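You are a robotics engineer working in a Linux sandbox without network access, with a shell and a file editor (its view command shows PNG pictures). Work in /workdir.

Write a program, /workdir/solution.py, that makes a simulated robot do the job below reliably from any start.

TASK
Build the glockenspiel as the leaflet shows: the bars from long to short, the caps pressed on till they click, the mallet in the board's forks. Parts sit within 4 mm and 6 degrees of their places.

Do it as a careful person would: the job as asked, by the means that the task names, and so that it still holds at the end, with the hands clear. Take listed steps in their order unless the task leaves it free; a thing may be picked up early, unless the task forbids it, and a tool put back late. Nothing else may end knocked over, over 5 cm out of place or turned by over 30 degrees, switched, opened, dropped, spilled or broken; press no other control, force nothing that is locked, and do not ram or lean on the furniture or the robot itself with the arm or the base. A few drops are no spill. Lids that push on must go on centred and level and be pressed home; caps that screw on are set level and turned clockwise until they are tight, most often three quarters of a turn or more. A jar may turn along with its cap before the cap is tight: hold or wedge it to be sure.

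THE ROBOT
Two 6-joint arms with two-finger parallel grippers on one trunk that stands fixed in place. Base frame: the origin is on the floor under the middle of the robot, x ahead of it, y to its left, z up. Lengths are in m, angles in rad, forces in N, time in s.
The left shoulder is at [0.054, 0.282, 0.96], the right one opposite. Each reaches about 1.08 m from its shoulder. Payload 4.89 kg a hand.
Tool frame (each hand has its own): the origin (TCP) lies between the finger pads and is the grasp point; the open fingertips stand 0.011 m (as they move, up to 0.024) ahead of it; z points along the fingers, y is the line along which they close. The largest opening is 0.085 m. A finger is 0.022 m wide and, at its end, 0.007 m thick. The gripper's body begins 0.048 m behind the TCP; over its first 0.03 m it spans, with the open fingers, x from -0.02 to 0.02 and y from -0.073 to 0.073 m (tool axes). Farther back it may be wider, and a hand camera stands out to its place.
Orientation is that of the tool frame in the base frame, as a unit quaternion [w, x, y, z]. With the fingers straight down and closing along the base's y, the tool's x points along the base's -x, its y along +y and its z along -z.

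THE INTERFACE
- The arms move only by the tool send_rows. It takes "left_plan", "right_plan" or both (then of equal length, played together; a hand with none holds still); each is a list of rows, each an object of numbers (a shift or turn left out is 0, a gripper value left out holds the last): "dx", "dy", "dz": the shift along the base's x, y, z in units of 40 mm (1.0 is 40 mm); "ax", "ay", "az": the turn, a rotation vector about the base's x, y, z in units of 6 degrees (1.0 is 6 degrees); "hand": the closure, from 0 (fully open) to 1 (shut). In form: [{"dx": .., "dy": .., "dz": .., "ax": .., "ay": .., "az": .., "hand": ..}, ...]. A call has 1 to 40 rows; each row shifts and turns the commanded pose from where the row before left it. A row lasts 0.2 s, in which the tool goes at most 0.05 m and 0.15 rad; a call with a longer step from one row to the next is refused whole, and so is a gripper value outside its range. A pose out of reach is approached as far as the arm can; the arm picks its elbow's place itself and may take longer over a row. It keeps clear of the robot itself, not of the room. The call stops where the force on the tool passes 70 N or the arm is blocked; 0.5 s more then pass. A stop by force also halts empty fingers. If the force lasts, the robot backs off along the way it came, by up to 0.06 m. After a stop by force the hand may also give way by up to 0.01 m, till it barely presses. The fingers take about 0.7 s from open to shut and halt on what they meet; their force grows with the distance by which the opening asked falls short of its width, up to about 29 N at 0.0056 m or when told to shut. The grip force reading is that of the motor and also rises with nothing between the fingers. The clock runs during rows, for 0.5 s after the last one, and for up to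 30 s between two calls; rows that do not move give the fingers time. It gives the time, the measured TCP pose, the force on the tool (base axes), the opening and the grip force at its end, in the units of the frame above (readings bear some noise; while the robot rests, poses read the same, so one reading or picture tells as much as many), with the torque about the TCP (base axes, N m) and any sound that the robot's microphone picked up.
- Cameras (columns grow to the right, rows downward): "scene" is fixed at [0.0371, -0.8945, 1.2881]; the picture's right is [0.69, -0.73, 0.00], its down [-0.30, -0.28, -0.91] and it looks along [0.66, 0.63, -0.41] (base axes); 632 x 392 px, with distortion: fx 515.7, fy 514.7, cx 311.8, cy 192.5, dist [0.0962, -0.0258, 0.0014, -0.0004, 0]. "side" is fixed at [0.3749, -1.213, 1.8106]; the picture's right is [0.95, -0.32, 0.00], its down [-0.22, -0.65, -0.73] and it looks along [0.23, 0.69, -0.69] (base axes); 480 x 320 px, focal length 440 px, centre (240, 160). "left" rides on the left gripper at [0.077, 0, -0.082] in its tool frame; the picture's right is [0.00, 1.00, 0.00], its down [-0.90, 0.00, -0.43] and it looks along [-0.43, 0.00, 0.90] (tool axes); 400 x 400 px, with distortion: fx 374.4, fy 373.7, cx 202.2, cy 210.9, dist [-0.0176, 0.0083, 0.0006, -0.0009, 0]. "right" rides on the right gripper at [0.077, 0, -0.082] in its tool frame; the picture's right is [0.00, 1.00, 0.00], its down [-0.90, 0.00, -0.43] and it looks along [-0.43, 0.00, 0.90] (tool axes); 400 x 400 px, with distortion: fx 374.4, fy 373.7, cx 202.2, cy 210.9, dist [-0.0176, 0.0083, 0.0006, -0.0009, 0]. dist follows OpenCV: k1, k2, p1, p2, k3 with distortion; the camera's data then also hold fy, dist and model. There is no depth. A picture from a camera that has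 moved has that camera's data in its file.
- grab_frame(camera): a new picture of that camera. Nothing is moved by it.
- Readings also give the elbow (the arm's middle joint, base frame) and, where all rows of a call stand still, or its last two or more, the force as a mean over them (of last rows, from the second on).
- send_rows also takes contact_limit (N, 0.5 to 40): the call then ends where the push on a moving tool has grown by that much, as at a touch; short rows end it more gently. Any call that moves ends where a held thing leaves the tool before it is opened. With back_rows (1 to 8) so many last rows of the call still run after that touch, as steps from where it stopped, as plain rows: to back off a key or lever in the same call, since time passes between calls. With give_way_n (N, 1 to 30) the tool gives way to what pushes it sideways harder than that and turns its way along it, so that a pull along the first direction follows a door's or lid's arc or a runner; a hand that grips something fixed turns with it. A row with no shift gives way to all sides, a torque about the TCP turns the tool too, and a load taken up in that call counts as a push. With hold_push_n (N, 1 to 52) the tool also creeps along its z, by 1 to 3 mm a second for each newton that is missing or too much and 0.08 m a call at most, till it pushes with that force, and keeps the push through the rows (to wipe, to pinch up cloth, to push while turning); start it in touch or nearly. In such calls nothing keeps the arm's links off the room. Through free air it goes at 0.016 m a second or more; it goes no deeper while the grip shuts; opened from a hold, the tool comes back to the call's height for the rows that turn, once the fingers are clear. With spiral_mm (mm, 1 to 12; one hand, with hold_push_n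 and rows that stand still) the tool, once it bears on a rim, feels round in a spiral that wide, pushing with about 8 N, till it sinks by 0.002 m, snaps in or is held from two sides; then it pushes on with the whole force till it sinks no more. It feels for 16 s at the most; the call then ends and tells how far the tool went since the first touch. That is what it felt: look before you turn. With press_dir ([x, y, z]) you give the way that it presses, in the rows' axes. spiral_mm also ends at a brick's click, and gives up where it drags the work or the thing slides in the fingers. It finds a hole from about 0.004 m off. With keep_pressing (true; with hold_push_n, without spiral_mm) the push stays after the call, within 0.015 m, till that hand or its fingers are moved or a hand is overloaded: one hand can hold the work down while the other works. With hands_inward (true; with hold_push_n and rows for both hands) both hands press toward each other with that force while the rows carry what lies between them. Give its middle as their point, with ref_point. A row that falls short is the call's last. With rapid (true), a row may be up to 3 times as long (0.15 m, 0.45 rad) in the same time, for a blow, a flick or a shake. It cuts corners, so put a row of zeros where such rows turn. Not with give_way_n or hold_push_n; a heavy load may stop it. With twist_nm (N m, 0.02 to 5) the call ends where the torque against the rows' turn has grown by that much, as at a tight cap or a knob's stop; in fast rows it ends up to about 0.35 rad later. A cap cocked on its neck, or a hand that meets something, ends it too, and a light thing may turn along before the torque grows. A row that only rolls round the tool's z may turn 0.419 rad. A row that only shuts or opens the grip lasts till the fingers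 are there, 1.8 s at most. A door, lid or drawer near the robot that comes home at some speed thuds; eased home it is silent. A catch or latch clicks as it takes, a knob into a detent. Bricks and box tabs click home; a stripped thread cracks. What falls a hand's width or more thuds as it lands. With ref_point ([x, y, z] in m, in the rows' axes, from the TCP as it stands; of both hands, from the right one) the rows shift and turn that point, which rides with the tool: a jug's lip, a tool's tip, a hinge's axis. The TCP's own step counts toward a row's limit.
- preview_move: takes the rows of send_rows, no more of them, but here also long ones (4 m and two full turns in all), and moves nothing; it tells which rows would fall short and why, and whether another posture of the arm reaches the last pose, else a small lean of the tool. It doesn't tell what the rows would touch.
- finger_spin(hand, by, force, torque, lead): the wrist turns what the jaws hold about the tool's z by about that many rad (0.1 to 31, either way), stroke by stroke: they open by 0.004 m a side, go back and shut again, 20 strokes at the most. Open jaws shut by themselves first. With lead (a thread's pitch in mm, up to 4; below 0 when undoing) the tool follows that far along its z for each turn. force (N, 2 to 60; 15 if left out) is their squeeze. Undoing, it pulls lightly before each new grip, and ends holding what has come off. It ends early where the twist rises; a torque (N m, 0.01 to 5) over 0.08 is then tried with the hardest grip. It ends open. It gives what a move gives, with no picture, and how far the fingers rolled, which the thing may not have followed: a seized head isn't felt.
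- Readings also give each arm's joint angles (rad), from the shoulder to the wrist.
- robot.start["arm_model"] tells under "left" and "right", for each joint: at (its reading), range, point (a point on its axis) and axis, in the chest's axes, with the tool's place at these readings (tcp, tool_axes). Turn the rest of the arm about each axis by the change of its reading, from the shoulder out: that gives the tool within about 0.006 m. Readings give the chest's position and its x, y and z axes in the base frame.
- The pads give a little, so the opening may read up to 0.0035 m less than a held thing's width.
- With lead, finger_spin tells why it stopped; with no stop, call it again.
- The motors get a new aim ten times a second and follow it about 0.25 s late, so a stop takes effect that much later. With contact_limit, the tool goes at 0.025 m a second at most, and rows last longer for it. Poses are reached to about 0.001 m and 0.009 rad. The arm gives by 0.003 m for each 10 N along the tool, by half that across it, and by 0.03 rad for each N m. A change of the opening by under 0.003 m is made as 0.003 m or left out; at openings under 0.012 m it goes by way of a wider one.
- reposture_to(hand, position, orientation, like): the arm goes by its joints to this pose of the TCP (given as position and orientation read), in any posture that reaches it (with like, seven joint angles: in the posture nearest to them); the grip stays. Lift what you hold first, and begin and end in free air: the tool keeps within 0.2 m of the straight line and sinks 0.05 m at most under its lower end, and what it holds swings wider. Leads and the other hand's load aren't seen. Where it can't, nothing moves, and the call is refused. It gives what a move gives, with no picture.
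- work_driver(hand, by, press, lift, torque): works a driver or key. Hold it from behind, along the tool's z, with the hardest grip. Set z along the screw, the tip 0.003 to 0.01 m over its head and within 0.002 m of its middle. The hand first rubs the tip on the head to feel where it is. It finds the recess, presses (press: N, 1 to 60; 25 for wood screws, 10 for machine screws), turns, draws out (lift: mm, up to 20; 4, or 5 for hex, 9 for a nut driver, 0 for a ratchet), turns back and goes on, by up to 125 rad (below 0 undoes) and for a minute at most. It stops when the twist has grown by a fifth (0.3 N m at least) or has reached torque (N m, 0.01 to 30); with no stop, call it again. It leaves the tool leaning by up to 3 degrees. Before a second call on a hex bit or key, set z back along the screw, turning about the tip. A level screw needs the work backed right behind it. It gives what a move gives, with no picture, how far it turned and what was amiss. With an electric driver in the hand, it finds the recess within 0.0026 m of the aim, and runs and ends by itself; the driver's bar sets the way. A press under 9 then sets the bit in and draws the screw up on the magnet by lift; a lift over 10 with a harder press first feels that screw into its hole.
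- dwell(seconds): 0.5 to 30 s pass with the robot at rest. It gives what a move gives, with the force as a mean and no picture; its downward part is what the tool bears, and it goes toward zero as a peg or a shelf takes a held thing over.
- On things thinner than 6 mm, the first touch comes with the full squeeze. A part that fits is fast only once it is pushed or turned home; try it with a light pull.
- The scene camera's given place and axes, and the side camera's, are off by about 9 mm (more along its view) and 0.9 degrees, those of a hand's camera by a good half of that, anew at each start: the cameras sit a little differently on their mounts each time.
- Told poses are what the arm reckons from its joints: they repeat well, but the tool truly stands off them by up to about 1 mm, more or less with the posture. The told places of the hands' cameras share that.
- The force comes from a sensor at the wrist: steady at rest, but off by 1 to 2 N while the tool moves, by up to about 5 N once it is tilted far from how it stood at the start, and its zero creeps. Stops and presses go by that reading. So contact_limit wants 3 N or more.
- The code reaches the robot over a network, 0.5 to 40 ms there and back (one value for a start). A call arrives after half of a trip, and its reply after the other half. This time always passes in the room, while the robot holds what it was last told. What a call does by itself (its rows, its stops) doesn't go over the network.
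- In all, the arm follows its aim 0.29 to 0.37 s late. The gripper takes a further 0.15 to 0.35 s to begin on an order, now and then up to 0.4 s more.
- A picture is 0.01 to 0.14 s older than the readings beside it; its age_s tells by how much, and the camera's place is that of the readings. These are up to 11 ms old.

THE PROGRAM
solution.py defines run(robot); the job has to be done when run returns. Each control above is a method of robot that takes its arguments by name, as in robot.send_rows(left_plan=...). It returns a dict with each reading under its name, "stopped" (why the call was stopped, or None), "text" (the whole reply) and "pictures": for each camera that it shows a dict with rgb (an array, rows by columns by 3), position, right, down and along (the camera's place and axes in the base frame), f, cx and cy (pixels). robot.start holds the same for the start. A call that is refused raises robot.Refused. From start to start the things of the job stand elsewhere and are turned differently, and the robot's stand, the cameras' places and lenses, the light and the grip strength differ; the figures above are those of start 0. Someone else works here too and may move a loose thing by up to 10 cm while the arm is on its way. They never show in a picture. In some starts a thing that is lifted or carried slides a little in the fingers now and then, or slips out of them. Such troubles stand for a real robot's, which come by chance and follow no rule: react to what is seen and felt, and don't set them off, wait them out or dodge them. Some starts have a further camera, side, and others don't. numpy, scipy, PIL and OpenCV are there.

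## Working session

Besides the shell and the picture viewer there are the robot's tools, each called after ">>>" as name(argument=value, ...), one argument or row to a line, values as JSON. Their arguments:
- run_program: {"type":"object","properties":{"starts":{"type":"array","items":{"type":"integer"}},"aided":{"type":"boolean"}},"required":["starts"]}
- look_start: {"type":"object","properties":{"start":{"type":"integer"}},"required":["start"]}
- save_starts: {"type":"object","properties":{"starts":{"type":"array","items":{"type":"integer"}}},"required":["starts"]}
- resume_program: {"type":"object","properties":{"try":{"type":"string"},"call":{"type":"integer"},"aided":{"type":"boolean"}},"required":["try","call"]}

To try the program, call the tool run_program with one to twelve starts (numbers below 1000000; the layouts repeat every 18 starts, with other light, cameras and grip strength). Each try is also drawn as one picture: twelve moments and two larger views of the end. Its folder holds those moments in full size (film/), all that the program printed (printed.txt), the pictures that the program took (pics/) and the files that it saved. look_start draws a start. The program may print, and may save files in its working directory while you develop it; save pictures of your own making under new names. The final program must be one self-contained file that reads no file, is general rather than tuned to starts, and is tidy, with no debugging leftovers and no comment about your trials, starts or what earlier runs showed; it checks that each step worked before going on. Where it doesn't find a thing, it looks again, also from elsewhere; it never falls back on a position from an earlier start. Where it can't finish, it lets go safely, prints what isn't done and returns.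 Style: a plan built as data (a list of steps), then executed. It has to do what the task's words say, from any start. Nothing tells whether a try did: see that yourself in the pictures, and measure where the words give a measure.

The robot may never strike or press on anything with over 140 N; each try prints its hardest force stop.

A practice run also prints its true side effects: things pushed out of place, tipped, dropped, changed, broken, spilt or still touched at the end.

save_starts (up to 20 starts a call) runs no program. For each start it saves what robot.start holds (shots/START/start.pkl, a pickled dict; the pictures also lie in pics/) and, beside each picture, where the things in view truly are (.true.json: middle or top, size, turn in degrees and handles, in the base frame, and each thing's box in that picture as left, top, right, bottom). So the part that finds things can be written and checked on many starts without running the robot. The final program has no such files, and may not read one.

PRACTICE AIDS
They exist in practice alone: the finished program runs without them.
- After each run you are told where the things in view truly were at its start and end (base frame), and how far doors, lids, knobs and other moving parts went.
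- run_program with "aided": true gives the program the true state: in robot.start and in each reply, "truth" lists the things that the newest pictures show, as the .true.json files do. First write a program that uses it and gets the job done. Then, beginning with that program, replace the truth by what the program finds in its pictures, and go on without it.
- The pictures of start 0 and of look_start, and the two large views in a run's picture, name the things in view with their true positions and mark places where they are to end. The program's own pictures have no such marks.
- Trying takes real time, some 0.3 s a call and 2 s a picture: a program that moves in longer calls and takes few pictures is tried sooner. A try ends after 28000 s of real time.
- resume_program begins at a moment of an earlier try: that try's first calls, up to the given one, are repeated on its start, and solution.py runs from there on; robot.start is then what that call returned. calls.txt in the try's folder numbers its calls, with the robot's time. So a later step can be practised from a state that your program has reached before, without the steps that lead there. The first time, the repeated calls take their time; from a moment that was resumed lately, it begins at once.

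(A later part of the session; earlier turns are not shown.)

```bash
cd /workdir && cat src/c_vision.py src/d_finding.py
```

```text
# ---------------------------------------------------------------- pictures

# Hue (degrees), its half range, and the saturations over which a pixel comes to count as that colour.
COLOURS = {
    "red": (-2, 13, 0.25, 0.45), "orange": (22, 9, 0.45, 0.62), "yellow": (54, 13, 0.12, 0.28),
    "green": (130, 28, 0.18, 0.32), "teal": (180, 18, 0.2, 0.38), "blue": (222, 16, 0.28, 0.45),
    "purple": (273, 18, 0.18, 0.32), "pink": (318, 29, 0.07, 0.17), "wood": (36, 19, 0.12, 0.27),
}


def ramp(values, low, high):
    return np.clip((values - low) / (high - low), 0, 1)


def grey_balance(pictures):
    """Channel gains that make the greyish parts of these pictures grey."""
    pixels = np.vstack([picture["rgb"][::3, ::3].reshape(-1, 3) for picture in pictures]).astype(np.float32)
    pixels = pixels[(pixels.min(1) > 50) & (pixels.max(1) < 245)]
    gains = np.ones(3, np.float32)
    for limit in (0.25, 0.15, 0.1):
        scaled = pixels * gains
        grey = pixels[np.ptp(scaled, axis=1) < limit * scaled.max(1)]
        if len(grey):
            middle = np.median(grey / grey.mean(1, keepdims=True), axis=0)
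            gains = 1 / middle
    return gains


@dataclass
class Camera:
    """What is learnt about a camera: its true pose relative to the told one, and its colour cast."""
    offset: np.ndarray = field(default_factory=pose)
    gains: np.ndarray = field(default_factory=lambda: np.ones(3, np.float32))


class View:
    """A picture. `free` masks the pixels that nothing close to the lens hides."""

    def __init__(self, picture, camera):
        self.picture, self.camera = picture, camera
        self.told = told_pose(picture)
        self.focal = np.array([picture["f"], picture.get("fy", picture["f"])])
        self.middle = np.array([picture["cx"], picture["cy"]])
        self.dist = picture.get("dist", np.zeros(5))
        self.free = np.ones(picture["rgb"].shape[:2], np.float32)
        self.cues = {}

    @property
    def pose(self):
        return self.told @ self.camera.offset

    @property
    def eye(self):
        return self.pose[:3, 3]

    def project(self, points):
        """Pixels of points in the base frame; far outside the picture for those not ahead of the lens."""
        local = apply(inverse(self.pose), points)
        flat = np.clip(local[..., :2] / np.maximum(local[..., 2:], 1e-4), -1.2, 1.2)
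        x, y = flat[..., 0], flat[..., 1]
        k1, k2, p1, p2, k3 = self.dist
        r2 = x * x + y * y
        radial = 1 + r2 * (k1 + r2 * (k2 + r2 * k3))
        bent = np.stack([x * radial + 2 * p1 * x * y + p2 * (r2 + 2 * x * x),
                         y * radial + p1 * (r2 + 2 * y * y) + 2 * p2 * x * y], -1)
        return bent * self.focal + self.middle

    def rays(self, pixels):
        """Directions in the base frame along which these pixels look."""
        flat = (pixels - self.middle) / self.focal
        flat /= 1 + self.dist[0] * np.sum(flat ** 2, axis=1, keepdims=True)
        return unit(np.c_[flat, np.ones(len(flat))]) @ self.pose[:3, :3].T

    def behind(self, room):
        """This view, less the pixels that these boxes hide."""
        rows, columns = self.free.shape
        pixels = np.stack(np.meshgrid(np.arange(0.5, columns, 2), np.arange(0.5, rows, 2)), -1)
        mask = hidden(self.eye + self.rays(pixels.reshape(-1, 2)), self.eye, room).reshape(pixels.shape[:2])
        view = copy(self)
        view.free = self.free * (1 - cv2.resize(cv2.dilate(np.uint8(mask), np.ones((3, 3))), (columns, rows)))
        return view

    @cached_property
    def rgb(self):
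        return np.float32(self.picture["rgb"]) / 255 * self.camera.gains

    @cached_property
    def linear(self):
        """The picture in linear light, in which blurred edges keep their places."""
        return self.rgb ** 2.2

    @cached_property
    def hsv(self):
        return cv2.split(cv2.cvtColor(cv2.GaussianBlur(self.rgb, (0, 0), 0.7), cv2.COLOR_RGB2HSV))

    @cached_property
    def gradient(self):
        """How fast the logarithm of each colour changes, along the rows and the columns."""
        image = np.log(cv2.GaussianBlur(self.rgb, (0, 0), 0.9) + 0.05)
        return [cv2.Sobel(image, -1, *order) / 8 for order in ((1, 0), (0, 1))]

    def cue(self, name):
        """An image that is higher inside an edge of this kind than outside it."""
        if name not in self.cues:
            hue, saturation, value = self.hsv
            if name in COLOURS:
                middle, half, low, high = COLOURS[name]
                off = np.abs((hue - middle + 180) % 360 - 180)
                image = ramp(half - off, -4, 4) * ramp(saturation, low, high) * ramp(value, 0.04, 0.1)
            elif name.startswith("not "):
                image = 1 - self.cue(name[4:])
            elif name == "warm":
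                red, _, blue = cv2.split(cv2.GaussianBlur(self.rgb, (0, 0), 0.7) + 0.02)
                image = 2.5 * np.log(red / blue)
            elif name == "black":
                around = cv2.medianBlur(np.uint8(np.clip(value, 0, 1) * 255), 61) / 255
                image = ramp(-value / (around + 0.01), -0.8, -0.3) * ramp(-saturation, -0.45, -0.3)
            else:
                image = -1.5 * np.log(value + 0.04)
            self.cues[name] = image.astype(np.float32)
        return self.cues[name]


def told_pose(picture):
    matrix = pose(picture["position"])
    matrix[:3, :3] = Rotation.from_matrix(np.array([picture[k] for k in ("right", "down", "along")]).T).as_matrix()
    return matrix


def sample(image, pixels):
    """The image's values at a two-dimensional array of pixels; 0 outside it."""
    return cv2.remap(image, pixels.astype(np.float32), None, cv2.INTER_LINEAR)


# ---------------------------------------------------------------- fitting outlines to pictures

def find_edges(view, pixels, normals, cue, reach):
    """How far out along each normal the edge lies (pixels), whether one is there, and whether it could be seen."""
    steps = np.arange(-reach - 2, reach + 2.01, 0.5)
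    track = pixels[:, None] + steps[None, :, None] * normals[:, None]
    sideways = normals[:, None, ::-1] * (1, -1)

    def profile(image):
        return sum(sample(image, track + k * sideways) for k in (-1, 0, 1)) / 3

    colour, inside, clear = profile(view.linear), profile(view.cue(cue)), sample(view.free, track) > 0.99
    change = np.linalg.norm(colour[:, 2:] - colour[:, :-2], axis=2)
    strength = change[:, 3:-3]
    contrast, drop = 3.5 * strength / (colour.mean(2)[:, 4:-4] + 0.02), inside[:, 1:-7] - inside[:, 7:-1]
    if cue == "any":
        drop = contrast
    elif cue in COLOURS and reach <= 5:  # glare washes the colour out, but the edge stays
        drop = np.maximum(drop, ramp(colour.min(2)[:, 1:-7], 0.25, 0.4) * np.minimum(contrast, 0.6))
    steps = steps[4:-4]
    usable = clear[:, :-8] & clear[:, 8:]
    score = usable * np.clip(drop, 0, 1) * strength ** 0.3 * np.exp(-0.5 * (steps / reach) ** 2)
    rows, best = np.arange(len(pixels)), score.argmax(1)
    around = np.arange(-2, 3)
    weights = change[rows[:, None], best[:, None] + 3 + around] ** 3 + 1e-9
    offset = steps[best] + 0.5 * weights @ around / weights.sum(1)
    visible = usable[:, len(steps) // 2]
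    return offset, visible & (drop[rows, best] > 0.25) & (score[rows, best] > 0), visible


@dataclass
class Sighting:
    """The edges of one outline that were found in one view."""
    points: np.ndarray
    normals: np.ndarray
    pixels: np.ndarray
    weights: np.ndarray
    visible: float

    def misses(self, view, frame):
        return np.sum((self.pixels - view.project(apply(frame, self.points))) * self.normals, axis=1)

    def hits(self, view, frame):
        """The weights of the edges that lie on the outline, within about a pixel or half a millimetre."""
        half_mm = 0.5 * MM * view.focal[0] / np.linalg.norm(apply(frame, self.points) - view.eye, axis=1)
        return self.weights[np.abs(self.misses(view, frame)) < np.maximum(1.2, half_mm)]

    def slopes(self, view, frame):
        """How the outline moves across its edges with small moves of the part and of the camera."""
        places = apply(frame, self.points)
        at = view.project(places)
        slope = np.stack([np.sum((view.project(places + 1e-5 * axis) - at) * self.normals, axis=1)
                          for axis in np.eye(3)], axis=1) / 1e-5
        by_part, by_camera = slope @ frame[:3, :3], -slope @ view.pose[:3, :3]
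        return (np.c_[by_part, np.cross(self.points, by_part)],
                np.c_[by_camera, np.cross(apply(inverse(view.pose), places), by_camera)])


def sight(view, outline, frame, reach):
    """Seek the outline's edges within `reach` pixels; those with no cue of their own only from close by."""
    eye = apply(inverse(frame), view.eye)
    by_cue = {}
    for shape in outline:
        for *edge, cue in shape.edges(eye):
            if len(edge[0]) and (cue != "any" or reach <= 5):
                by_cue.setdefault(cue, []).append(edge)
    found, visible_weight = [(np.zeros((0, 3)), np.zeros((0, 2)), np.zeros((0, 2)), np.zeros(0))], 0
    for cue, edges in by_cue.items():
        points, directions, outwards = (np.vstack(column) for column in zip(*edges))
        pixels = view.project(apply(frame, points))
        along = view.project(apply(frame, points + 1e-4 * directions)) - pixels
        outward = view.project(apply(frame, points + 1e-4 * outwards)) - pixels
        normals = unit(along)[:, ::-1] * (1, -1)
        normals *= np.sign(np.sum(normals * outward, axis=1))[:, None]
        offset, there, visible = find_edges(view, pixels, normals, cue, reach)
        weights = np.minimum(1, np.linalg.norm(along, axis=1) * EDGE_STEP / 1e-4 / 5)
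        found.append([column[there] for column in (points, normals, pixels + offset[:, None] * normals, weights)])
        visible_weight += weights[visible].sum()
    return Sighting(*(np.concatenate(column) for column in zip(*found)), visible_weight)


def slack(shift, turn):
    """How far a pose may be off along and about its own axes (one standard deviation; mm and degrees)."""
    return np.r_[mm(*shift), np.multiply(turn, DEG)]


def difference(guess, actual):
    between = inverse(guess) @ actual
    return np.r_[between[:3, 3], turn_of(between)]


@dataclass(eq=False)
class Fit:
    """An outline whose pose is to be measured in some views. With a parent, the guess is in the parent's frame."""
    outline: list
    guess: np.ndarray
    slack: np.ndarray
    views: list
    parent: "Fit" = None
    pose: np.ndarray = None
    count: int = 0
    found: float = 0.0
    visible: float = 0.0

    @property
    def expected(self):
        return self.parent.pose @ self.guess if self.parent else self.guess

    @property
    def off(self):
        return difference(self.expected, self.pose)

    @property
    def support(self):
        """The share of the visible outline along which an edge was found."""
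        return self.found / max(1e-9, self.visible)

    def good(self, support=0.72, count=15):
        return self.support >= support and self.count >= count


def in_frame(frame):
    """The matrix that tells a small shift and turn in the axes of this frame."""
    back = inverse(frame)
    return np.block([[back[:3, :3], np.cross(back[:3, 3], back[:3, :3].T).T], [np.zeros((3, 3)), back[:3, :3]]])


CAMERA_SLACK = slack((5, 5, 5), (0.6, 0.6, 0.6))


def solve(fits, reaches=(8, 5, 3, 2), camera=None):
    """Fit the poses, and with them the camera's offset if a camera is given, by robust least squares."""
    size = 6 * len(fits) + 6
    columns = dict(zip([*fits, None], np.arange(size).reshape(-1, 6)))

    def add(misses, weights, slopes):
        chosen, slope = np.concatenate([columns[fit] for fit in slopes]), np.hstack(list(slopes.values()))
        normal[np.ix_(chosen, chosen)] += slope.T @ (slope * weights[:, None])
        pull[chosen] += slope.T @ (weights * misses)

    for fit in fits:
        fit.pose = fit.expected if fit.pose is None else fit.pose
    for reach in reaches:
        seen = [(fit, view, sight(view, fit.outline, fit.pose, reach)) for fit in fits for view in fit.views]
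        for scale in (reach, reach / 2, reach / 3):
            normal, pull = np.zeros((size, size)), np.zeros(size)
            if camera:
                add(-difference(np.eye(4), camera.offset), CAMERA_SLACK ** -2, {None: np.eye(6)})
            else:
                add(np.zeros(6), np.full(6, 1e18), {None: np.eye(6)})
            for fit in fits:
                add(-fit.off, fit.slack ** -2, {fit: np.eye(6), **({fit.parent: -in_frame(fit.guess)} if fit.parent else {})})
            for fit, view, sighting in seen:
                if len(sighting.points):
                    misses = sighting.misses(view, fit.pose)
                    add(misses, sighting.weights / (1 + (misses / scale) ** 2) ** 2,
                        dict(zip((fit, None), sighting.slopes(view, fit.pose))))
            steps = np.linalg.solve(normal, pull).reshape(-1, 2, 3)
            for fit, step in zip(fits, steps):
                fit.pose = fit.pose @ pose(*step)
            if camera:
                camera.offset = camera.offset @ pose(*steps[-1])
    for fit, view, sighting in seen:
        hits = sighting.hits(view, fit.pose)
        fit.count, fit.found, fit.visible = fit.count + len(hits), fit.found + hits.sum(), fit.visible + sighting.visible
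    return fits


def measure(outline, guess, spread, views, reaches=(8, 5, 3, 2)):
    return solve([Fit(outline, guess, spread, views)], reaches)[0]


# ---------------------------------------------------------------- finding parts

def top_view(views, cue, centre, reach, cell):
    """A level grid round `centre`, and the cue on it as the views show it; near views count most."""
    ticks = np.arange(-reach, reach, cell)
    grid = centre + np.stack([*np.meshgrid(ticks, ticks), np.zeros((len(ticks),) * 2)], -1)
    total, weight = np.zeros((2, *grid.shape[:2]), np.float32)
    for view in views:
        pixels = view.project(grid)
        share = sample(view.free, pixels) / np.sum((grid - view.eye) ** 2, axis=-1) ** 3
        total += share * sample(view.cue(cue), pixels)
        weight += share
    return grid, total / np.maximum(weight, 1e-3)


def stencil(patch, yaw, cell):
    """Weights that take the mean over a rim round a patch from the mean over the patch."""
    rim = max(6 * MM, patch.width / 12)
    count = int(np.hypot(patch.length / 2 + rim, patch.width / 2 + rim) / cell) + 2
    x, y = np.meshgrid(*[np.arange(-count, count + 1) * cell] * 2)
    along, across = x * np.cos(yaw) + y * np.sin(yaw), y * np.cos(yaw) - x * np.sin(yaw)
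    if patch.length == patch.width:
        beyond = np.hypot(x, y) - patch.width / 2
    else:
        beyond = np.maximum(np.abs(along) - patch.length / 2, np.abs(across) - patch.width / 2)
    inner, outer = ramp(-beyond, -cell / 2, cell / 2), (beyond > rim / 3) * (beyond < rim * 4 / 3)
    return np.float32(inner / inner.sum() - outer / outer.sum())


def spot(patch, views, centre, reach, most=3, least=0.25):
    """The poses round `centre`, at its height, at which the patch shows best in the views."""
    cell = np.clip(reach / 230, 1.5 * MM, 3 * MM) if patch.width < 0.1 else 4 * MM
    grid, image = top_view(views, patch.colour, centre + patch.height * UP, reach, cell)
    best, best_yaw = np.full(image.shape, -1, np.float32), np.zeros(image.shape)
    for yaw in np.arange(0, np.pi, 4 * DEG) if patch.length > patch.width else [0.0]:
        score = cv2.filter2D(image, -1, stencil(patch, yaw, cell), borderType=cv2.BORDER_CONSTANT)
        best_yaw[score > best] = yaw
        best = np.maximum(best, score)
    poses = []
    while len(poses) < most and best.max() > least:
        peak = np.unravel_index(best.argmax(), best.shape)
        poses.append(level(grid[peak] - patch.height * UP, best_yaw[peak]))
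        best[apart(grid, grid[peak]) < max(patch.width, patch.length / 4)] = -1
    return poses


def match(outline, frame, views):
    """Score (0 to 1) and pose for that level shift of the outline which lays it best on edges of any kind.

    The views may disagree by a millimetre or two.
    """
    ticks = np.arange(-14, 14.1, 0.5) * MM
    shifts = np.stack([*np.meshgrid(ticks, ticks), np.zeros((len(ticks),) * 2)], -1)
    total, count = np.zeros(shifts.shape[:2], np.float32), 0
    for view in views:
        score = np.zeros_like(total)
        for points, directions, _, _ in (edge for shape in outline for edge in shape.edges(apply(inverse(frame), view.eye))):
            if len(points):
                pixels = view.project(apply(frame, points) + shifts.reshape(-1, 1, 3))
                along = unit(view.project(apply(frame, points + 1e-4 * directions)) - view.project(apply(frame, points)))
                by_x, by_y = (sample(image, pixels) for image in view.gradient)
                across, lengthwise = (np.linalg.norm(by_x * x[:, None] + by_y * y[:, None], axis=2)
                                      for x, y in ((along[:, 1], -along[:, 0]), along.T))
                score += ramp(across - 1.5 * lengthwise, 0, 0.08).sum(1).reshape(score.shape)
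                count += len(points)
        total += cv2.blur(cv2.dilate(score, cv2.getStructuringElement(cv2.MORPH_ELLIPSE, (9, 9))), (3, 3))
    return total.max() / max(count, 45), shifted(frame, shifts[total >= 0.99 * total.max()].mean(0))


def showing(views, place, most=3):
    """The nearest of the views that have this place in their picture, or nearly; all from one camera."""
    views = [view for view in views if np.all(np.abs(view.project(place) - view.middle) < 1.1 * view.middle)]
    views.sort(key=lambda view: np.linalg.norm(view.eye - place) + np.abs(view.project(place) - view.middle).max() / 3000)
    return [view for view in views if view.camera is views[0].camera][:most]


def aim_stick(fit, swing, tilt=0.0):
    """Swing and tilt a mallet's fit about its ball, by up to so much, to where the stick's two flanks show best.

    A ball with no stick to be seen loses its support.
    """
    turns = [(0, pitch, yaw) for yaw in np.arange(-swing, swing, DEG / 4) for pitch in np.arange(-tilt, tilt + 1e-6, DEG / 2)]
    ball, ahead = apply(fit.pose, BALL), Rotation.from_rotvec(turns).apply((1, 0, 0))[:, None] @ fit.pose[:3, :3].T
    axis = ball - np.arange(14, 192, 3)[:, None] * MM * ahead
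    score = np.zeros(len(turns))
    for view in fit.views:
        aside = unit(np.cross(ahead, view.eye - ball))
        step = max(0.5 * MM, np.linalg.norm(view.eye - ball) / view.focal[0])
        image = np.log(cv2.GaussianBlur(view.rgb, (0, 0), 0.6) + 0.03)
        contrast = 1.0
        for side in (-1, 1):
            inner, outer = (sample(image, view.project(axis + side * (STICK_RADIUS + out) * aside)) for out in (-step, step))
            contrast *= np.sqrt(np.minimum(np.linalg.norm(cv2.blur(outer - inner, (7, 1)), axis=2), 0.4))
        wood_or_glare = np.maximum(view.cue("wood"), ramp(view.rgb.min(2), 0.8, 0.9))
        score += np.mean(sample(wood_or_glare * view.free, view.project(axis)) * contrast, axis=1) / len(fit.views)
    best = np.argmax(score * (1 - 0.12 * np.linalg.norm(turns, axis=1) / swing))
    fit.pose = fit.pose @ pose(BALL, turns[best]) @ pose(-BALL)
    fit.found *= ramp(score[best], 0.02, 0.08)


def hole_end(cap_pose, views):
    """A cap's pose with its hole at the right end, going by the end that the views show better."""
    def facings(frame):
        return [max(1e-9, -unit(apply(inverse(frame), view.eye))[2] - 0.25) for view in views]

    def darkness(radius):
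        ring = apply(shown, arc(0, radius, "dark")[0])
        return np.average([sample(view.cue("dark"), view.project(ring)[None]).mean() for view in views], weights=facings(shown))

    other, shown = sorted((cap_pose, tipped(cap_pose, np.pi)), key=lambda frame: sum(facings(frame)))
    return shown if darkness(MM) - darkness(3.8 * MM) > 0.3 else other


def forks_ahead(board, views):
    """The board's pose, turned half round if its forks are on the other side."""
    def roughness(frame):
        places = apply(frame, mm(*[[(x + dx, FORK_Y + dy, BOARD_TOP) for dx, dy in product(range(-11, 12), repeat=2)]
                                   for x in (-FORK_X, FORK_X)]))
        values = []
        for view in views:
            pixels = view.project(places)
            clear = sample(view.free, pixels).min(1) > 0.5
            values += list(sample(view.cue("dark"), pixels).std(1)[clear])
        return np.median(values) if values else 0.0

    return max((turned(board, turn) for turn in HALF_TURNS), key=roughness)


def standing_points(first, second):
    """Places of the marks that two views have in common."""
    sift = cv2.SIFT_create(contrastThreshold=0.02)
    marks = [sift.detectAndCompute(cv2.resize(view.picture["rgb"], None, fx=2, fy=2, interpolation=cv2.INTER_CUBIC), None)
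             for view in (first, second)]
    if min(len(points) for points, _ in marks) < 10:
        return np.zeros((0, 3))
    pairs = [(a.queryIdx, a.trainIdx) for a, b in cv2.BFMatcher().knnMatch(marks[0][1], marks[1][1], k=2)
             if a.distance < 0.75 * b.distance]
    rays = [view.rays(np.array([points[pair[k]].pt for pair in pairs]).reshape(-1, 2) / 2 - 0.25)
            for k, (view, (points, _)) in enumerate(zip((first, second), marks))]
    across, base = np.cross(*rays), second.eye - first.eye
    depth = np.sum(np.cross(base, rays[1]) * across, axis=1) / np.sum(across ** 2, axis=1)
    sound = (np.abs(unit(across) @ base) < 3 * MM) & (depth > 0.2) & (depth < 1.0)
    return (first.eye + depth[:, None] * rays[0])[sound]


def leaflet_room(points, table):
    """The room of the sheet on which most of these points lie, down to the table."""
    points = points[points[:, 2] > table + 30 * MM]
    if len(points) < 20:
        return []
    triples = points[np.random.default_rng(0).integers(len(points), size=(200, 3))]
    normals = unit(np.cross(triples[:, 1] - triples[:, 0], triples[:, 2] - triples[:, 0]))
    near = np.abs(np.einsum("tpk,tk->tp", points - triples[:, :1], normals)) < 5 * MM
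    sheet = points[near[(near.sum(1) * normals.any(1)).argmax()]]
    normal = np.linalg.svd(sheet - sheet.mean(0), full_matrices=False)[2][2]
    normal *= -np.sign(normal @ (sheet.mean(0) * (1, 1, 0)))
    across = unit(np.cross(UP, normal))
    frame = pose(sheet.mean(0))
    frame[:3, :3] = np.c_[across, np.cross(normal, across), normal]
    low, high = (np.percentile(apply(inverse(frame), sheet), share, axis=0) for share in (0.5, 99.5))
    foot = (table - frame[2, 3]) / frame[2, 1]
    margin = 20 * MM
    return [(frame, np.array([(low[0] - margin, high[0] + margin), (foot - 0.05, high[1] + margin), (-0.1, 2 * MM)]))]
```

```bash
cd /workdir && cat src/e_arms.py src/f_grasps.py
```

```text
# ---------------------------------------------------------------- the arms

ROW_SHIFT, ROW_TURN, CALL_ROWS = 40 * MM, 6 * DEG, 40
FLANGE, WRIST_SIDE, WRIST_AHEAD = 0.242, 0.134, 0.1
LEAST_STRETCH, MOST_STRETCH, MOST_ROLL = 0.18, 0.808, 160 * DEG
USUAL_TABLE = 0.72  # only where the search begins: each arm measures the table's height for itself


class Trouble(Exception):
    """Something went wrong that another try may mend."""


def between(start, end, share):
    """The pose this share of the way from one pose to another."""
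    matrix = pose(turn=share * turn_of(end @ inverse(start))) @ start
    matrix[:3, 3] = start[:3, 3] + share * (end - start)[:3, 3]
    return matrix


def rows_between(start, end, pace):
    """Rows that lead straight from one pose to another; at pace 1 they are as long as is still smooth."""
    shift, turn = (end - start)[:3, 3] / ROW_SHIFT, turn_of(end @ inverse(start)) / ROW_TURN
    count = int(max(np.linalg.norm(shift), np.linalg.norm(turn) / 1.25) / pace) + 1
    return [dict(zip(("dx", "dy", "dz", "ax", "ay", "az"), (np.r_[shift, turn] / count).tolist()))] * count


class Arm:
    """One arm with its gripper and camera."""

    def __init__(self, robot, side):
        self.robot, self.side, self.reading = robot, side, robot.start
        self.sign = 1 if side == "left" else -1
        self.base = np.add(robot.start["chest position"], robot.start["arm_model"][side]["point"][0])
        self.camera, self.table = Camera(), USUAL_TABLE
        self.snapped = self.bumped = False
        self.mount = inverse(self.tool) @ told_pose(robot.start["pictures"][side])

    def read(self, name):
        return self.reading[f"{self.side}_{name}"]

    @property
    def tool(self):
        return pose(self.read("position"), Rotation.from_quat(np.roll(self.read("orientation"), -1)).as_rotvec())

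    @property
    def opening(self):
        return self.read("width")

    def posture(self, tool):
        """How far the arm is stretched, and its wrist rolled, with the tool at this pose."""
        wrist = tool[:3, 3] - FLANGE * tool[:3, 2] - self.base
        swing = np.arctan2(wrist[1], wrist[0]) + self.sign * np.arcsin(min(1, WRIST_SIDE / np.hypot(*wrist[:2])))
        link = unit(np.cross(tool[:3, 2], heading(swing + np.pi / 2)))
        forearm_end = wrist - WRIST_AHEAD * link
        return np.hypot(forearm_end @ heading(swing), forearm_end[2]), np.arctan2(link @ tool[:3, 1], -link @ tool[:3, 0])

    def reaches(self, tool):
        stretch, roll = self.posture(tool)
        return LEAST_STRETCH < stretch < MOST_STRETCH and abs(roll) < MOST_ROLL

    def bearing(self, place):
        return np.arctan2(*(place - self.base)[1::-1])

    def send(self, rows, **options):
        """Play the rows; tells why they were stopped, if they were."""
        for first in range(0, len(rows), CALL_ROWS):
            plan = {f"{self.side}_plan": rows[first:first + CALL_ROWS]}
            self.reading = self.robot.send_rows(**plan, **options)
            self.snapped |= any(sound in str(self.reading.get("heard")) for sound in ("snap", "click"))
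            if self.reading["stopped"]:
                self.bumped |= "passed its limit" in self.reading["stopped"]
                return self.reading["stopped"]
        return None

    def move(self, *poses, pace=1.0, opening=None, **options):
        """Go straight from pose to pose, setting the opening on the way if one is given; after a bump, by feel."""
        if self.bumped:
            options.setdefault("contact_limit", 15.0)
        rows = [row for leg in zip((self.tool, *poses), poses) for row in rows_between(*leg, pace)]
        if opening is not None:
            rows[0] = {**rows[0], "hand": 1 - opening / FULL_OPENING}
        return self.send(rows, **options)

    def grip(self, opening):
        self.send([{"hand": 1 - opening / FULL_OPENING}])

    def look(self):
        picture = self.robot.grab_frame(camera=self.side)["pictures"][self.side]
        return View(picture, self.camera).behind([(self.tool, box) for box in finger_boxes(self.opening)])

    def settle(self, target, points):
        """Go to the target, and anew from above till these points of the tool's frame are right over their places."""
        self.move(target, pace=0.4)
        for _ in range(5):
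            if apart(apply(self.tool, points), apply(target, points)).max() < 0.45 * MM:
                return
            aim = between(self.tool, target, 0.7)
            self.move(raised(aim, 8 * MM) @ pose(turn=np.array([0.7, 0.7, 1.2]) * DEG), aim, pace=0.12)

    def parking(self, swing):
        """A pose close to the arm's base and high up, in this direction or farther out."""
        swing = self.sign * max(self.sign * swing, 5 * DEG)
        return shifted(stance(swing), self.base + 0.38 * heading(swing) + 0.17 * UP)

    def viewpoint(self, target, distance, yaw, lean, cant=0.0):
        """The tool pose at which the camera has the target in the clear middle of its picture."""
        tool = stance(yaw, lean, cant)
        return shifted(tool, target - apply(tool @ self.mount, (0, -0.08 * distance, distance)))


# ---------------------------------------------------------------- choosing a grasp

LEANS = np.arange(-15, 46, 5) * DEG
CANTS = np.array([0, -6, 6, -12, 12, -17, 17, -22, 22]) * DEG
SPARES = mm(16, 9)
RELEASE_SPARE = 7 * MM
# A bar is let go this far over its seat, since the fingers are as thick as the gap to the next bar.
DROPS = {"rail": 0.0, "bar": 7.5 * MM, "cap": 0.0, "mallet": 0.5 * MM}


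@dataclass
class Grasp:
    """`held` is the part's pose in the tool frame; the turns say which of its like sides is taken and seated."""
    part: Part
    arm: Arm
    held: np.ndarray
    opening: float
    pick_turn: float
    seat_turn: float
    nudge: float = 0.0

    @property
    def load(self):
        return self.part.room(self.held)

    @property
    def pose(self):
        """The held part's pose in the base frame."""
        return self.arm.tool @ self.held


def grip_pose(hold, lean, cant, offset, facing, floor):
    """The tool's pose in a part's frame, with the covered piece of the pads centred on it and the tips over the floor."""
    tool = stance(facing, lean, cant)
    pad = apply(tool, [(x, 0, tip_reach(hold.width) - back) for x in np.linspace(-PAD_HALF, PAD_HALF, 12)
                       for back in np.linspace(0, PAD_LENGTH, 39)])
    lowest = min(apply(tool, corners(box))[:, 2].min() for box in finger_boxes(hold.width + SPARES[-1]))
    height = max(hold.low - hold.width / 4 * abs(np.sin(cant)) - pad[:, 2].min(), floor + 1.2 * MM - lowest)
    covered = pad[pad[:, 2] + height < max(hold.high, pad[:, 2].min() + height + MM)].mean(0)
    return shifted(tool, (offset - covered[0], -covered[1], height))


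def over(tool, height, load=()):
    """The tool pose, raised as far as needed to have the hand and its load at this height or above."""
    lowest = min(apply(frame, corners(box))[:, 2].min() for frame, box in carried(tool, hand_room(0) + list(load)))
    return raised(tool, max(0, height - lowest))


def crowding(tool, opening, room):
    """A cost for how near the hand comes to things; infinite if it would touch one."""
    gap = gaps(carried(tool, hand_room(opening)), room).min(0)
    return np.inf if gap.min() < 0.3 * MM else 12 * np.sum(ramp(-gap, -6 * MM, 0) ** 2)


def strain(arm, tool):
    """A cost for how awkward a pose is for the arm; infinite if it is out of reach."""
    above = raised(tool, 30 * MM)
    if not arm.reaches(above):
        return np.inf
    stretch, roll = arm.posture(above)
    near_limit = max(ramp(stretch, 0.77, MOST_STRETCH), ramp(-stretch, -0.23, -LEAST_STRETCH))
    return 60 * near_limit ** 2 + 10 * stretch + 4 * roll ** 2


def best_turn(arm, frame, turns, grip, openings, room):
    """Cost, turn and opening with which the arm gets best at a part that lies at this pose."""
    tools = [turned(frame, turn) @ grip for turn in turns]
    options = [(strain(arm, tool) + 5 * rank, turn, opening, tool)
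               for turn, tool in zip(turns, tools) for rank, opening in enumerate(openings)]
    best = np.inf, None, None
    for cost, turn, opening, tool in sorted(options, key=lambda option: option[0]):
        if cost < best[0]:
            best = min(best, (cost + crowding(tool, opening, room), turn, opening), key=lambda option: option[0])
    return best


def ways_to_hold(part):
    """Lean, cant, offset and facing of each way to hold the part, after its cost; the plainest way first."""
    hold = part.hold
    cants = CANTS if part.kind in ("bar", "mallet") else CANTS[:1]
    facings = {np.pi: 0, 0.0: 20} if part.kind == "mallet" else {0.0: 0}  # the camera is best on the ball's side
    ways = []
    for lean, cant, offset, facing in product(LEANS, cants, hold.offsets, facings):
        liked_lean, offset_cost = (15, 0.7) if part.kind == "bar" else (5, 0.2)
        slant = abs(lean / DEG - liked_lean)
        cost = 0.5 * slant + 0.03 * slant ** 2 + 3 * abs(cant) / DEG + offset_cost * abs(offset - hold.offsets[0]) / MM
        ways.append((cost + facings[facing], (lean, cant, offset, facing)))
    return sorted(ways)


def plan_grasp(part, goal, arms, room):
    """The easiest grasp by which one arm can take the part and bring it to the goal; None if there is none."""
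    hold = part.hold
    best_cost, best = np.inf, None
    for (cost, way), arm in product(ways_to_hold(part), arms):
        if cost >= best_cost:
            break
        grip = grip_pose(hold, *way, floor=arm.table - part.pose[2, 3])
        if min(gaps([(grip, box) for box in BODY_BOXES], part.room(np.eye(4))).flat) < 2 * MM:
            continue
        seat_cost, seat_turn, _ = best_turn(arm, raised(goal, DROPS[part.kind]), hold.turns, grip,
                                            [hold.width + RELEASE_SPARE], room)
        if cost + seat_cost < best_cost:
            pick_cost, pick_turn, opening = best_turn(arm, part.pose, hold.turns, grip, hold.width + SPARES, room)
            if cost + seat_cost + pick_cost < best_cost:
                best_cost = cost + seat_cost + pick_cost
                best = Grasp(part, arm, inverse(grip), opening, pick_turn, seat_turn)
    return best


# A fallen cap is taken at one lean and set down at another; the difference tips it. Each pair has its cost.
TIPPINGS = [(-55, 35, 0), (35, -55, 5), (-45, 35, 10), (-40, 35, 20), (30, -45, 25),
            (0, 0, 200), (15, 15, 200), (30, 15, 200), (30, 30, 200)]


def plan_tipping(cap, spots, arms, room):
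    """A grasp for a fallen cap, and the tool pose that sets it down on a spot about a quarter turn nearer to upright.

    Where no hand can do that, the cap is only moved, and comes to lie with its top toward the arm.
    None if it can't be taken at all.
    """
    middle, top = apply(cap.pose, CAP_MIDDLE), cap.pose[:3, 2]
    circle = np.arange(12) * 30 * DEG
    best_cost, best = np.inf, None
    for (first, second, cost), arm in product(TIPPINGS, arms):
        lean, opening = first * DEG, cap.hold.width + SPARES[0]
        aside = lean / (55 * DEG) * 5 * MM
        depth = (5.3 * MM - (PAD_HALF - abs(aside)) * abs(np.sin(lean))) / np.cos(lean)
        point = (aside, 0, tip_reach(cap.hold.width) - depth)
        along = np.arctan2(top[1], top[0])
        for yaw in along + (circle if top[2] < -0.9 or first == second else np.array(HALF_TURNS)):
            pick = shifted(stance(yaw, lean), middle - apply(stance(yaw, lean), point))
            held = inverse(pick) @ cap.pose
            rise = (stance(0, second * DEG) @ held)[2, 2] - top[2]
            askew = abs(np.sin(2 * (yaw - along))) * np.hypot(*top[:2])
            pick_cost = cost + 100 * askew + strain(arm, pick) + (np.inf if rise < -0.3 else 0)
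            if pick_cost >= best_cost or (pick_cost := pick_cost + crowding(pick, opening, room)) >= best_cost:
                continue
            for spot, turn in product(spots, circle):
                drop = shifted(stance(turn, second * DEG), spot + CAP_MIDDLE - apply(stance(turn, second * DEG), point))
                drop = over(drop, arm.table + 1.5 * MM)
                total = pick_cost + strain(arm, drop) + 40 * (1 + (drop @ held)[:3, 2] @ heading(arm.bearing(spot)))
                if total < best_cost and (total := total + crowding(drop, opening, room)) < best_cost:
                    best_cost, best = total, (Grasp(cap, arm, held, opening, 0.0, 0.0), drop)
    return best


def plan_press(top, arms, room):
    """An arm, and the pose in which its shut fingertips bear on this point."""
    for yaw, lean, arm in product(np.array([0, 30, -30, 60, -60, 90]) * DEG, LEANS[LEANS >= 0], arms):
        tool = stance(arm.bearing(top) + yaw, lean)
        tool = shifted(tool, top - apply(tool, (0.8 * PAD_HALF * (lean > 0), 0, tip_reach(0))))
        if strain(arm, tool) < 25 + 4 * yaw ** 2 and crowding(raised(tool, 3 * MM), 0, room) < np.inf:
            return arm, tool
    raise Trouble("no hand gets at the cap's top")


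def way_out(middle, room):
    """The level shift that takes a hemmed-in cap farthest from what stands round it."""
    def freedom(shift):
        way = [(level(middle + share * shift), mm((-5, 5), (-5, 5), (0, 5))) for share in (0.15, 0.3, 0.6, 1)]
        return np.clip(gaps(way, around).min(1), -20 * MM, 15 * MM) @ (4, 3, 2, 1)

    around = [(frame, box) for frame, box in room if apply(frame, corners(box))[:, 2].max() > middle[2] - 4 * MM]
    return max((40 * MM * heading(yaw) for yaw in np.arange(24) * 15 * DEG), key=freedom)
```

```bash
cd /workdir && cat src/g_bench.py
```

```text
# ---------------------------------------------------------------- the bench: what lies where

CRUISE = 62 * MM
ELBOW_ROOM = 0.65  # how far to either side of the board the room is taken to be free
# A look: its aim (ahead of a place, and toward the arm's side), the camera's distance, its yaw and lean in degrees.
BOARD_LOOKS = [(0, 0, 0.45, 0, 0), (0, 0.03, 0.33, -50, 10), (-0.05, 0, 0.3, 0, 30), (0, 0, 0.33, 70, 10),
               (-0.14, 0, 0.33, 25, -15)]
STOCK_LOOKS = [(-0.14, 0.03, 0.38, 25, -15), (0.03, 0.03, 0.42, 0, 0), (0.1, 0.22, 0.42, 0, 0),
               (0.12, 0.42, 0.42, 10, 0), (-0.08, 0.42, 0.42, 10, -5), (-0.08, 0.22, 0.42, 30, -5)]
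CAP_LOOKS = [(0, 0, 0.19, yaw, 15) for yaw in (-70, 0, 70)]
SEAT_LOOKS = [(0, 0, 0.28, -40, 10), (0, 0, 0.28, 0, 30), (0, 0, 0.28, 50, 10)]
LEAFLET_LOOKS = [(0.27, 0, 0.6, 5, 30), (0.27, 0, 0.6, 22, 30)]

FOUND_SLACK = slack((4, 4, 4), (2, 2, 3))
LEVEL_SLACK = slack((4, 4, 4), (0.1, 0.1, 0.1))
RESTING_SLACK = slack((4, 4, 0.3), (0.1, 0.1, 3))
BOARD_SLACK = slack((3, 3, 0.4), (0.1, 0.1, 1))
PLAY_SLACKS = {"rail": slack((0.4, 0.4, 0.05), (0.02, 0.02, 0.15)), "bar": slack((0.8, 0.8, 0.1), (0.1, 0.1, 0.8)),
               "cap": slack((0.6, 0.6, 0.3), (0.1, 0.1, 0.1)), "mallet": slack((2, 0.7, 0.7), (0.1, 0.3, 0.5))}
DOUBT_SLACK = slack((2, 2, 2), (2, 2, 2))
LEAST_SUPPORTS = {"rail": 0.72, "bar": 0.72, "cap": 0.8, "mallet": 0.6}
# How a cap may lie: how far it is tipped, and toward where (degrees).
CAP_LIES = [(0, 0), *product([90], range(0, 180, 15)), *product([45], range(0, 360, 30))]
WIDE, NARROW = (14, 9, 5, 3, 2), (5, 3, 2)


class Bench:
    """The arms, and what is known of the things on the table."""

    def __init__(self, robot):
        self.robot = robot
        self.arms = [Arm(robot, side) for side in ("left", "right")]
        self.board, self.mallet = make_board(), make_mallet()
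        self.rails = [make_rail("red", 1), make_rail("green", -1)]
        self.bars = [make_bar(index) for index in range(8)]
        self.caps = [make_cap(index) for index in range(8)]
        self.parts = [*self.rails, *self.bars, *self.caps, self.mallet]
        self.leaflet = []
        self.stands = []  # places where a cap is known to stand on its hole
        self.mirages = []  # places where something only looked like a cap
        self.vacant = []  # places on the table that a part was taken from
        self.busy = None  # the arm that is out over the table

    @property
    def table(self):
        return (self.busy or self.arms[0]).table

    @property
    def built(self):
        return [self.board] + [part for part in self.parts if part.fitted]

    @property
    def loose_caps(self):
        return [cap for cap in self.caps if not cap.fitted]

    def facing(self, place):
        """The frame on the table under this place whose x points away from the robot."""
        return level((*place[:2], self.table), np.arctan2(place[1], place[0]))

    def room(self, without=None):
        """The room that everything known takes, but for one part."""
        room = [(raised(np.eye(4), self.table), np.array([(-2, 2), (-2, 2), (-0.1, 0)]))] + self.leaflet
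        if self.board.pose is not None:
            frame = self.facing(self.board.pose[:3, 3])
            room += [(frame, np.array([(-2, 2), (side * ELBOW_ROOM, side * 2), (0, 2)])) for side in (-1, 1)]
        for part in [self.board] + self.parts:
            if part.pose is not None and part is not without:
                room += part.room()
            if part.rack_pose is not None:
                room += [(part.rack_pose, box) for box in part.rack]
        return room

    # ------------------------------------------------------------ getting about

    def park(self, arm):
        known = self.board.pose is not None
        swing = arm.bearing(self.board.pose[:3, 3]) + arm.sign * 35 * DEG if known else arm.bearing(arm.tool[:3, 3])
        self.travel(arm, arm.parking(swing), opening=FULL_OPENING)
        self.busy = None

    def park_all(self):
        for arm in self.ready_arms():
            self.park(arm)

    def aloft(self, tool, load=()):
        return over(tool, self.table + CRUISE, load)

    def travel(self, arm, target, load=(), opening=None):
        """Go up, across and down to the target, by a way that is in reach and clear of the leaflet."""
        if self.busy not in (None, arm):
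            self.park(self.busy)
        self.busy = arm
        start, end = self.aloft(arm.tool, load), self.aloft(target, load)
        shape = hand_room(arm.opening) + list(load)

        def fault(middle):
            way = [between(*leg, share) for leg in ((start, middle), (middle, end)) for share in np.arange(1, 6) / 6]
            near = [gaps(carried(tool, shape), self.leaflet).min() < 10 * MM for tool in way if self.leaflet]
            return sum(not arm.reaches(tool) for tool in way) + 10 * sum(near)

        half = between(start, end, 0.5)
        inward = -heading(arm.bearing(half[:3, 3]))
        middles = [pose(half[:3, 3] + pull * inward, turn_of(level((0, 0, 0), turn) @ half))
                   for turn in HALF_TURNS for pull in (0, 0.05, 0.1, 0.15, 0.2)]
        middle = middles[0] if fault(middles[0]) == 0 else min(middles, key=fault)
        stopped = start[2, 3] > arm.tool[2, 3] + 3 * MM and arm.move(start, pace=0.5)
        stopped = stopped or arm.move(middle, end, target, pace=0.6 if load else 1.0, opening=opening)
        if stopped and "left the tool" in stopped:
            raise Trouble("it slipped out of the fingers")
        if stopped or np.linalg.norm((arm.tool - target)[:3, 3]) > 10 * MM:
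            raise Trouble(f"the {arm.side} arm didn't get through ({stopped or 'it fell short'})")

    def look_at(self, arm, target, distance, yaw=0.0, lean=0.0):
        """A view of the target, as near to the wished direction as the arm gets; None if it can't be had."""
        for more in np.arange(0, 46 * DEG - lean, 5 * DEG):
            tool = arm.viewpoint(target, distance, arm.bearing(target) + yaw * (1 - more / (70 * DEG)), lean + more)
            if arm.reaches(tool) and crowding(tool, FULL_OPENING, self.room()) == 0:
                self.travel(arm, tool, opening=FULL_OPENING)
                return arm.look()
        return None

    def tour(self, arm, looks, centre):
        """Views for a list of looks round `centre`."""
        frame = raised(self.facing(centre), centre[2] - self.table)
        views = [self.look_at(arm, apply(frame, (ahead, arm.sign * aside, 0)), distance, arm.sign * yaw * DEG, lean * DEG)
                 for ahead, aside, distance, yaw, lean in looks]
        return [view for view in views if view]

    def nearer_arm(self, place):
        return min(self.arms, key=lambda arm: apart(arm.base, place) - 0.1 * (arm is self.busy))

    def ready_arms(self):
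        """The arms, the one that is out over the table first."""
        return sorted(self.arms, key=lambda arm: arm is not self.busy)

    def arms_by_nearness(self):
        return sorted(self.arms, key=lambda arm: apart(arm.base, self.board.pose[:3, 3]))

    # ------------------------------------------------------------ surveys

    def board_guesses(self):
        """Places where the board may be, the likeliest first: from the scene camera, then between the hands."""
        picture = self.robot.grab_frame(camera="scene")["pictures"]["scene"]
        view = View(picture, Camera(gains=grey_balance([picture])))
        middle = np.mean([self.robot.start[f"{arm.side}_position"] for arm in self.arms], axis=0)
        fits = [measure(self.board.outline, guess, slack((20, 20, 5), (1, 1, 5)), [view], (6, 4, 3, 2))
                for guess in spot(self.board.patch, [view], np.r_[middle[:2], self.table], 0.7, most=5, least=0.1)]
        seen = [fit.pose[:3, 3] for fit in sorted(fits, key=lambda fit: -fit.support) if fit.good(0.5, 50)]
        ahead = np.arctan2(middle[1], middle[0])
        return seen + [0.8 * heading(ahead + turn * DEG) + self.table * UP for turn in (0, -10, 10, -20, 20)]

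    def find_board(self):
        self.park_all()
        for place in self.board_guesses():
            for view in self.tour(self.nearer_arm(place), BOARD_LOOKS[:1], place):
                view.camera.gains = grey_balance([view.picture])
                for guess in spot(self.board.patch, [view], np.r_[place[:2], self.table], 0.4):
                    fit = measure(self.board.outline, guess, slack((10, 10, 20), (1, 1, 3)), [view], WIDE)
                    if fit.good(0.72, 280):
                        self.board.pose = level(fit.pose[:3, 3], yaw_of(fit.pose))
                        self.park_all()
                        return
        raise Trouble("the board is nowhere to be seen")

    def calibrate(self, arm):
        """Learn the camera's mounting and the table's height from views of the bare board."""
        views = self.tour(arm, BOARD_LOOKS, self.board.pose[:3, 3])
        if len(views) < 3:
            return
        arm.camera.gains = grey_balance([view.picture for view in views])
        guess = (spot(self.board.patch, views, self.board.pose[:3, 3], 0.35, most=1) or [self.board.pose])[0]
        fit = Fit(self.board.outline, guess, slack((10, 10, 20), (0.05, 0.05, 3)), views)
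        solve([fit], (20, 14, 10, 6, 4, 2, 2), arm.camera)
        if not fit.good(0.8, 600):
            arm.camera.offset = np.eye(4)
            raise Trouble(f"the {arm.side} camera's views of the board don't agree")
        self.board.pose, arm.table = forks_ahead(fit.pose, views), fit.pose[2, 3]

    def find_leaflet(self):
        for arm in self.arms_by_nearness():
            pair = self.tour(arm, LEAFLET_LOOKS, self.board.pose[:3, 3] + 0.1 * UP)
            self.leaflet = leaflet_room(standing_points(*pair), arm.table) if len(pair) == 2 else []
            if self.leaflet:
                return

    def take_stock(self):
        """Look over the whole table, and find the instrument and all loose parts anew."""
        loose = [part for part in self.parts if not part.fitted]
        views = [view for arm in self.arms_by_nearness() for view in self.tour(arm, STOCK_LOOKS, self.board.pose[:3, 3])]
        self.follow_board(views)
        centre, self.mirages = self.board.pose[:3, 3], []
        for part in loose:
            part.pose = None
        for part in loose:
            if part.kind != "cap":
                self.find(part, views, centre, 0.72)
        for cap, fit in zip(self.loose_caps, self.candidates(make_cap(0), views, centre, 0.72, most=20)):
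            cap.pose = fit.pose

    def find_parts(self):
        self.take_stock()
        self.stands = [cap.pose[:3, 3] for cap in self.caps if cap.pose is not None]
        for part in self.parts:
            if part.pose is None:
                self.search(part)

    # ------------------------------------------------------------ loose parts

    def among_others(self, part, frame):
        """The part's outline at this pose, less what other parts hide."""
        return [Piece(part.outline, carried(inverse(frame), self.room(without=part)[1:]))]

    def measure_loose(self, part, guess, views, reaches=WIDE, swing=8 * DEG):
        """Fit a loose part as lying the way it is guessed to, or higher or tilted if that fits much better."""
        rest = min(self.table + np.array(part.rests), key=lambda height: abs(height - guess[2, 3]))
        if abs(rest - guess[2, 3]) < 3.5 * MM and tilt_of(guess) < 2 * DEG:
            guess = level((*guess[:2, 3], rest), yaw_of(guess))
        outline = self.among_others(part, guess)
        fit = measure(outline, guess, RESTING_SLACK, views, reaches)
        if part.kind != "cap" and not fit.good(0.9):
            free = measure(outline, fit.pose, LEVEL_SLACK if part.kind == "mallet" else FOUND_SLACK, views, reaches)
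            fit = free if free.support > fit.support + 0.1 else fit
        if part.kind == "mallet" and fit.good(0.6):
            aim_stick(fit, swing)
        return fit

    def may_be_cap(self, cap, guess):
        """Whether something bears a cap at this pose, and the place isn't that of another cap or of a mirage."""
        bearers = [self.room()[0]] + [box for part in self.built if part.kind != "cap" for box in part.room()]
        known = [other.pose[:3, 3] for other in self.caps if other is not cap and other.pose is not None]
        return (gaps(cap.room(raised(guess, -3 * MM)), bearers).min() < 0
                and all(apart(guess[:3, 3], place) > 10 * MM for place in known + self.mirages))

    def candidates(self, part, views, centre, reach, most=8, least=None):
        """Good fits of the part round `centre` where no other part is known to be, the best first."""
        fits = []
        for rest in part.rests:
            for guess in spot(part.patch, views, np.r_[centre[:2], self.table + rest], reach, most):
                near = showing(views, guess[:3, 3])
                if near and part.kind == "mallet":
                    fits.append(self.measure_loose(part, guess @ pose(-BALL), near, swing=np.pi))
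                elif near and part.kind != "cap":
                    fits.append(self.measure_loose(part, guess, near))
                elif near and self.may_be_cap(part, guess):
                    fits.append(self.measure_loose(part, guess, near, NARROW))
            if part.kind != "cap" and any(fit.good(0.9, 60) for fit in fits):
                break
        taken = [box for other in [self.board] + self.parts if other is not part and other.pose is not None for box in other.room()]
        for fit in sorted(fits, key=lambda fit: -fit.support * min(1, fit.count / 40) - 0.1 * (fit.slack is RESTING_SLACK)):
            if fit.good(least or LEAST_SUPPORTS[part.kind], 10 if least else 15) and gaps(part.room(fit.pose), taken).min() > -3 * MM:
                taken += part.room(fit.pose)
                yield fit

    def find(self, part, views, centre, reach, least=None):
        fit = next(self.candidates(part, views, centre, reach, least=least), None)
        part.pose = fit.pose if fit else None
        if fit and abs(fit.pose[2, 3] - self.table - part.rests[0]) < 3 * MM:
            part.rack_pose = fit.pose
        return fit is not None

    def confirm(self, part, view):
        """Measure a loose part in a close view; tells whether it lies where it was thought to."""
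        was = part.pose
        fit = self.measure_loose(part, was, [view])
        if fit.good(0.65):
            part.pose = fit.pose
            return True
        if not self.find(part, [view], was[:3, 3], 0.2):
            self.search(part, was[:3, 3])
        return False

    def stands_upright(self, cap):
        return cap.pose is not None and any(apart(cap.pose[:3, 3], place) < 6 * MM for place in self.stands)

    def forget_stand(self, part):
        self.stands = [place for place in self.stands if apart(part.pose[:3, 3], place) > 6 * MM]

    def examine(self, cap):
        """See from close by how a cap lies; tells whether it is there at all."""
        middle = apply(cap.pose, CAP_MIDDLE)
        views = self.tour(self.nearer_arm(middle), CAP_LOOKS, middle)
        self.forget_stand(cap)
        lies = [tipped(level((*middle[:2], rest), yaw * DEG), tip * DEG) for rest in self.table + np.array(cap.rests)
                if abs(rest - middle[2]) < 20 * MM for tip, yaw in CAP_LIES]
        score, found = max((match(self.among_others(cap, lie), lie, views) for lie in lies), key=lambda tried: tried[0])
        cap.pose = hole_end(found, views) if score > 0.7 else None
        if cap.pose is None:
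            self.mirages.append(middle)
        elif tilt_of(cap.pose) < 10 * DEG:
            self.stands.append(cap.pose[:3, 3])
        return cap.pose is not None

    def search(self, part, near=None):
        """Look for a part from ever new places, first round `near`, then all over the table."""
        frame = self.facing(self.board.pose[:3, 3])
        places = [apply(frame, (ahead, aside, 0)) for ahead in (-0.14, 0.1) for aside in (-0.4, -0.2, 0, 0.2, 0.4)]
        if near is not None:
            places = [np.r_[near[:2], self.table]] + sorted(places, key=lambda place: apart(place, near))
        for (yaw, lean), place in product(((0, -10), (50, 0)), places):
            arm = self.nearer_arm(place)
            view = self.look_at(arm, place, 0.34, arm.sign * yaw * DEG, lean * DEG)
            while view and self.find(part, [view], place, 0.25, least=0.5 if part.kind == "cap" else None):
                if part.kind != "cap" or self.examine(part):
                    return
        raise Trouble(f"the {part.name} is nowhere to be seen")

    # ------------------------------------------------------------ the instrument

    def track(self, views, guess=None, doubted=()):
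        """Measure the board and all that is on it, each part within its play unless it is doubted.

        Gives each part's fit, or None if the views don't show the instrument there.
        """
        def outline(part):
            others = [box for other in self.built if other is not part for box in other.room()]
            return [Piece(part.outline, carried(inverse(part.pose), others))]

        guess = self.board.pose if guess is None else guess
        board = Fit(outline(self.board), level((*guess[:2, 3], self.table), yaw_of(guess)), BOARD_SLACK, views)
        fits = {self.board: board}
        for part in self.built[1:]:
            fits[part] = Fit(outline(part), part.seat, DOUBT_SLACK if part in doubted else PLAY_SLACKS[part.kind], views, board)
        solve(list(fits.values()), WIDE)
        if self.mallet in doubted:
            aim_stick(fits[self.mallet], 8 * DEG, 6 * DEG if len(views) > 1 else 0)
        sure = [fit for part, fit in fits.items() if part not in doubted]
        if sum(fit.found for fit in sure) < max(20, 0.6 * sum(fit.visible for fit in sure)):
            return None
        for part, fit in fits.items():
            part.pose = fit.pose
        return fits

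    def follow_board(self, views):
        """Measure the instrument, also where it has been moved since it was last seen."""
        was = self.board.pose
        views = showing(views, was[:3, 3], most=4)
        if self.track(views):
            return
        for guess in spot(self.board.patch, views, was[:3, 3], 0.4, least=0.1):
            if self.track(views, guess if guess[:2, 0] @ was[:2, 0] > 0 else turned(guess, np.pi)):
                return
        raise Trouble("the board isn't to be seen")

    def goal(self, part):
        """Where the part belongs now: bars and caps go by the pins, the rest by the board."""
        seat = self.board.pose @ part.seat
        if part.kind in ("bar", "cap") and all(rail.fitted for rail in self.rails):
            index = (self.bars if part.kind == "bar" else self.caps).index(part)
            back, front = (apply(rail.pose, mm(PIN_XS[index], 0, FELT_TOP)) for rail in self.rails)
            if part.kind == "cap":
                return level(back + BAR_TOP * MM * UP, yaw_of(seat))
            return level((back + front) / 2, np.arctan2(*(back - front)[1::-1]))
        return seat
```

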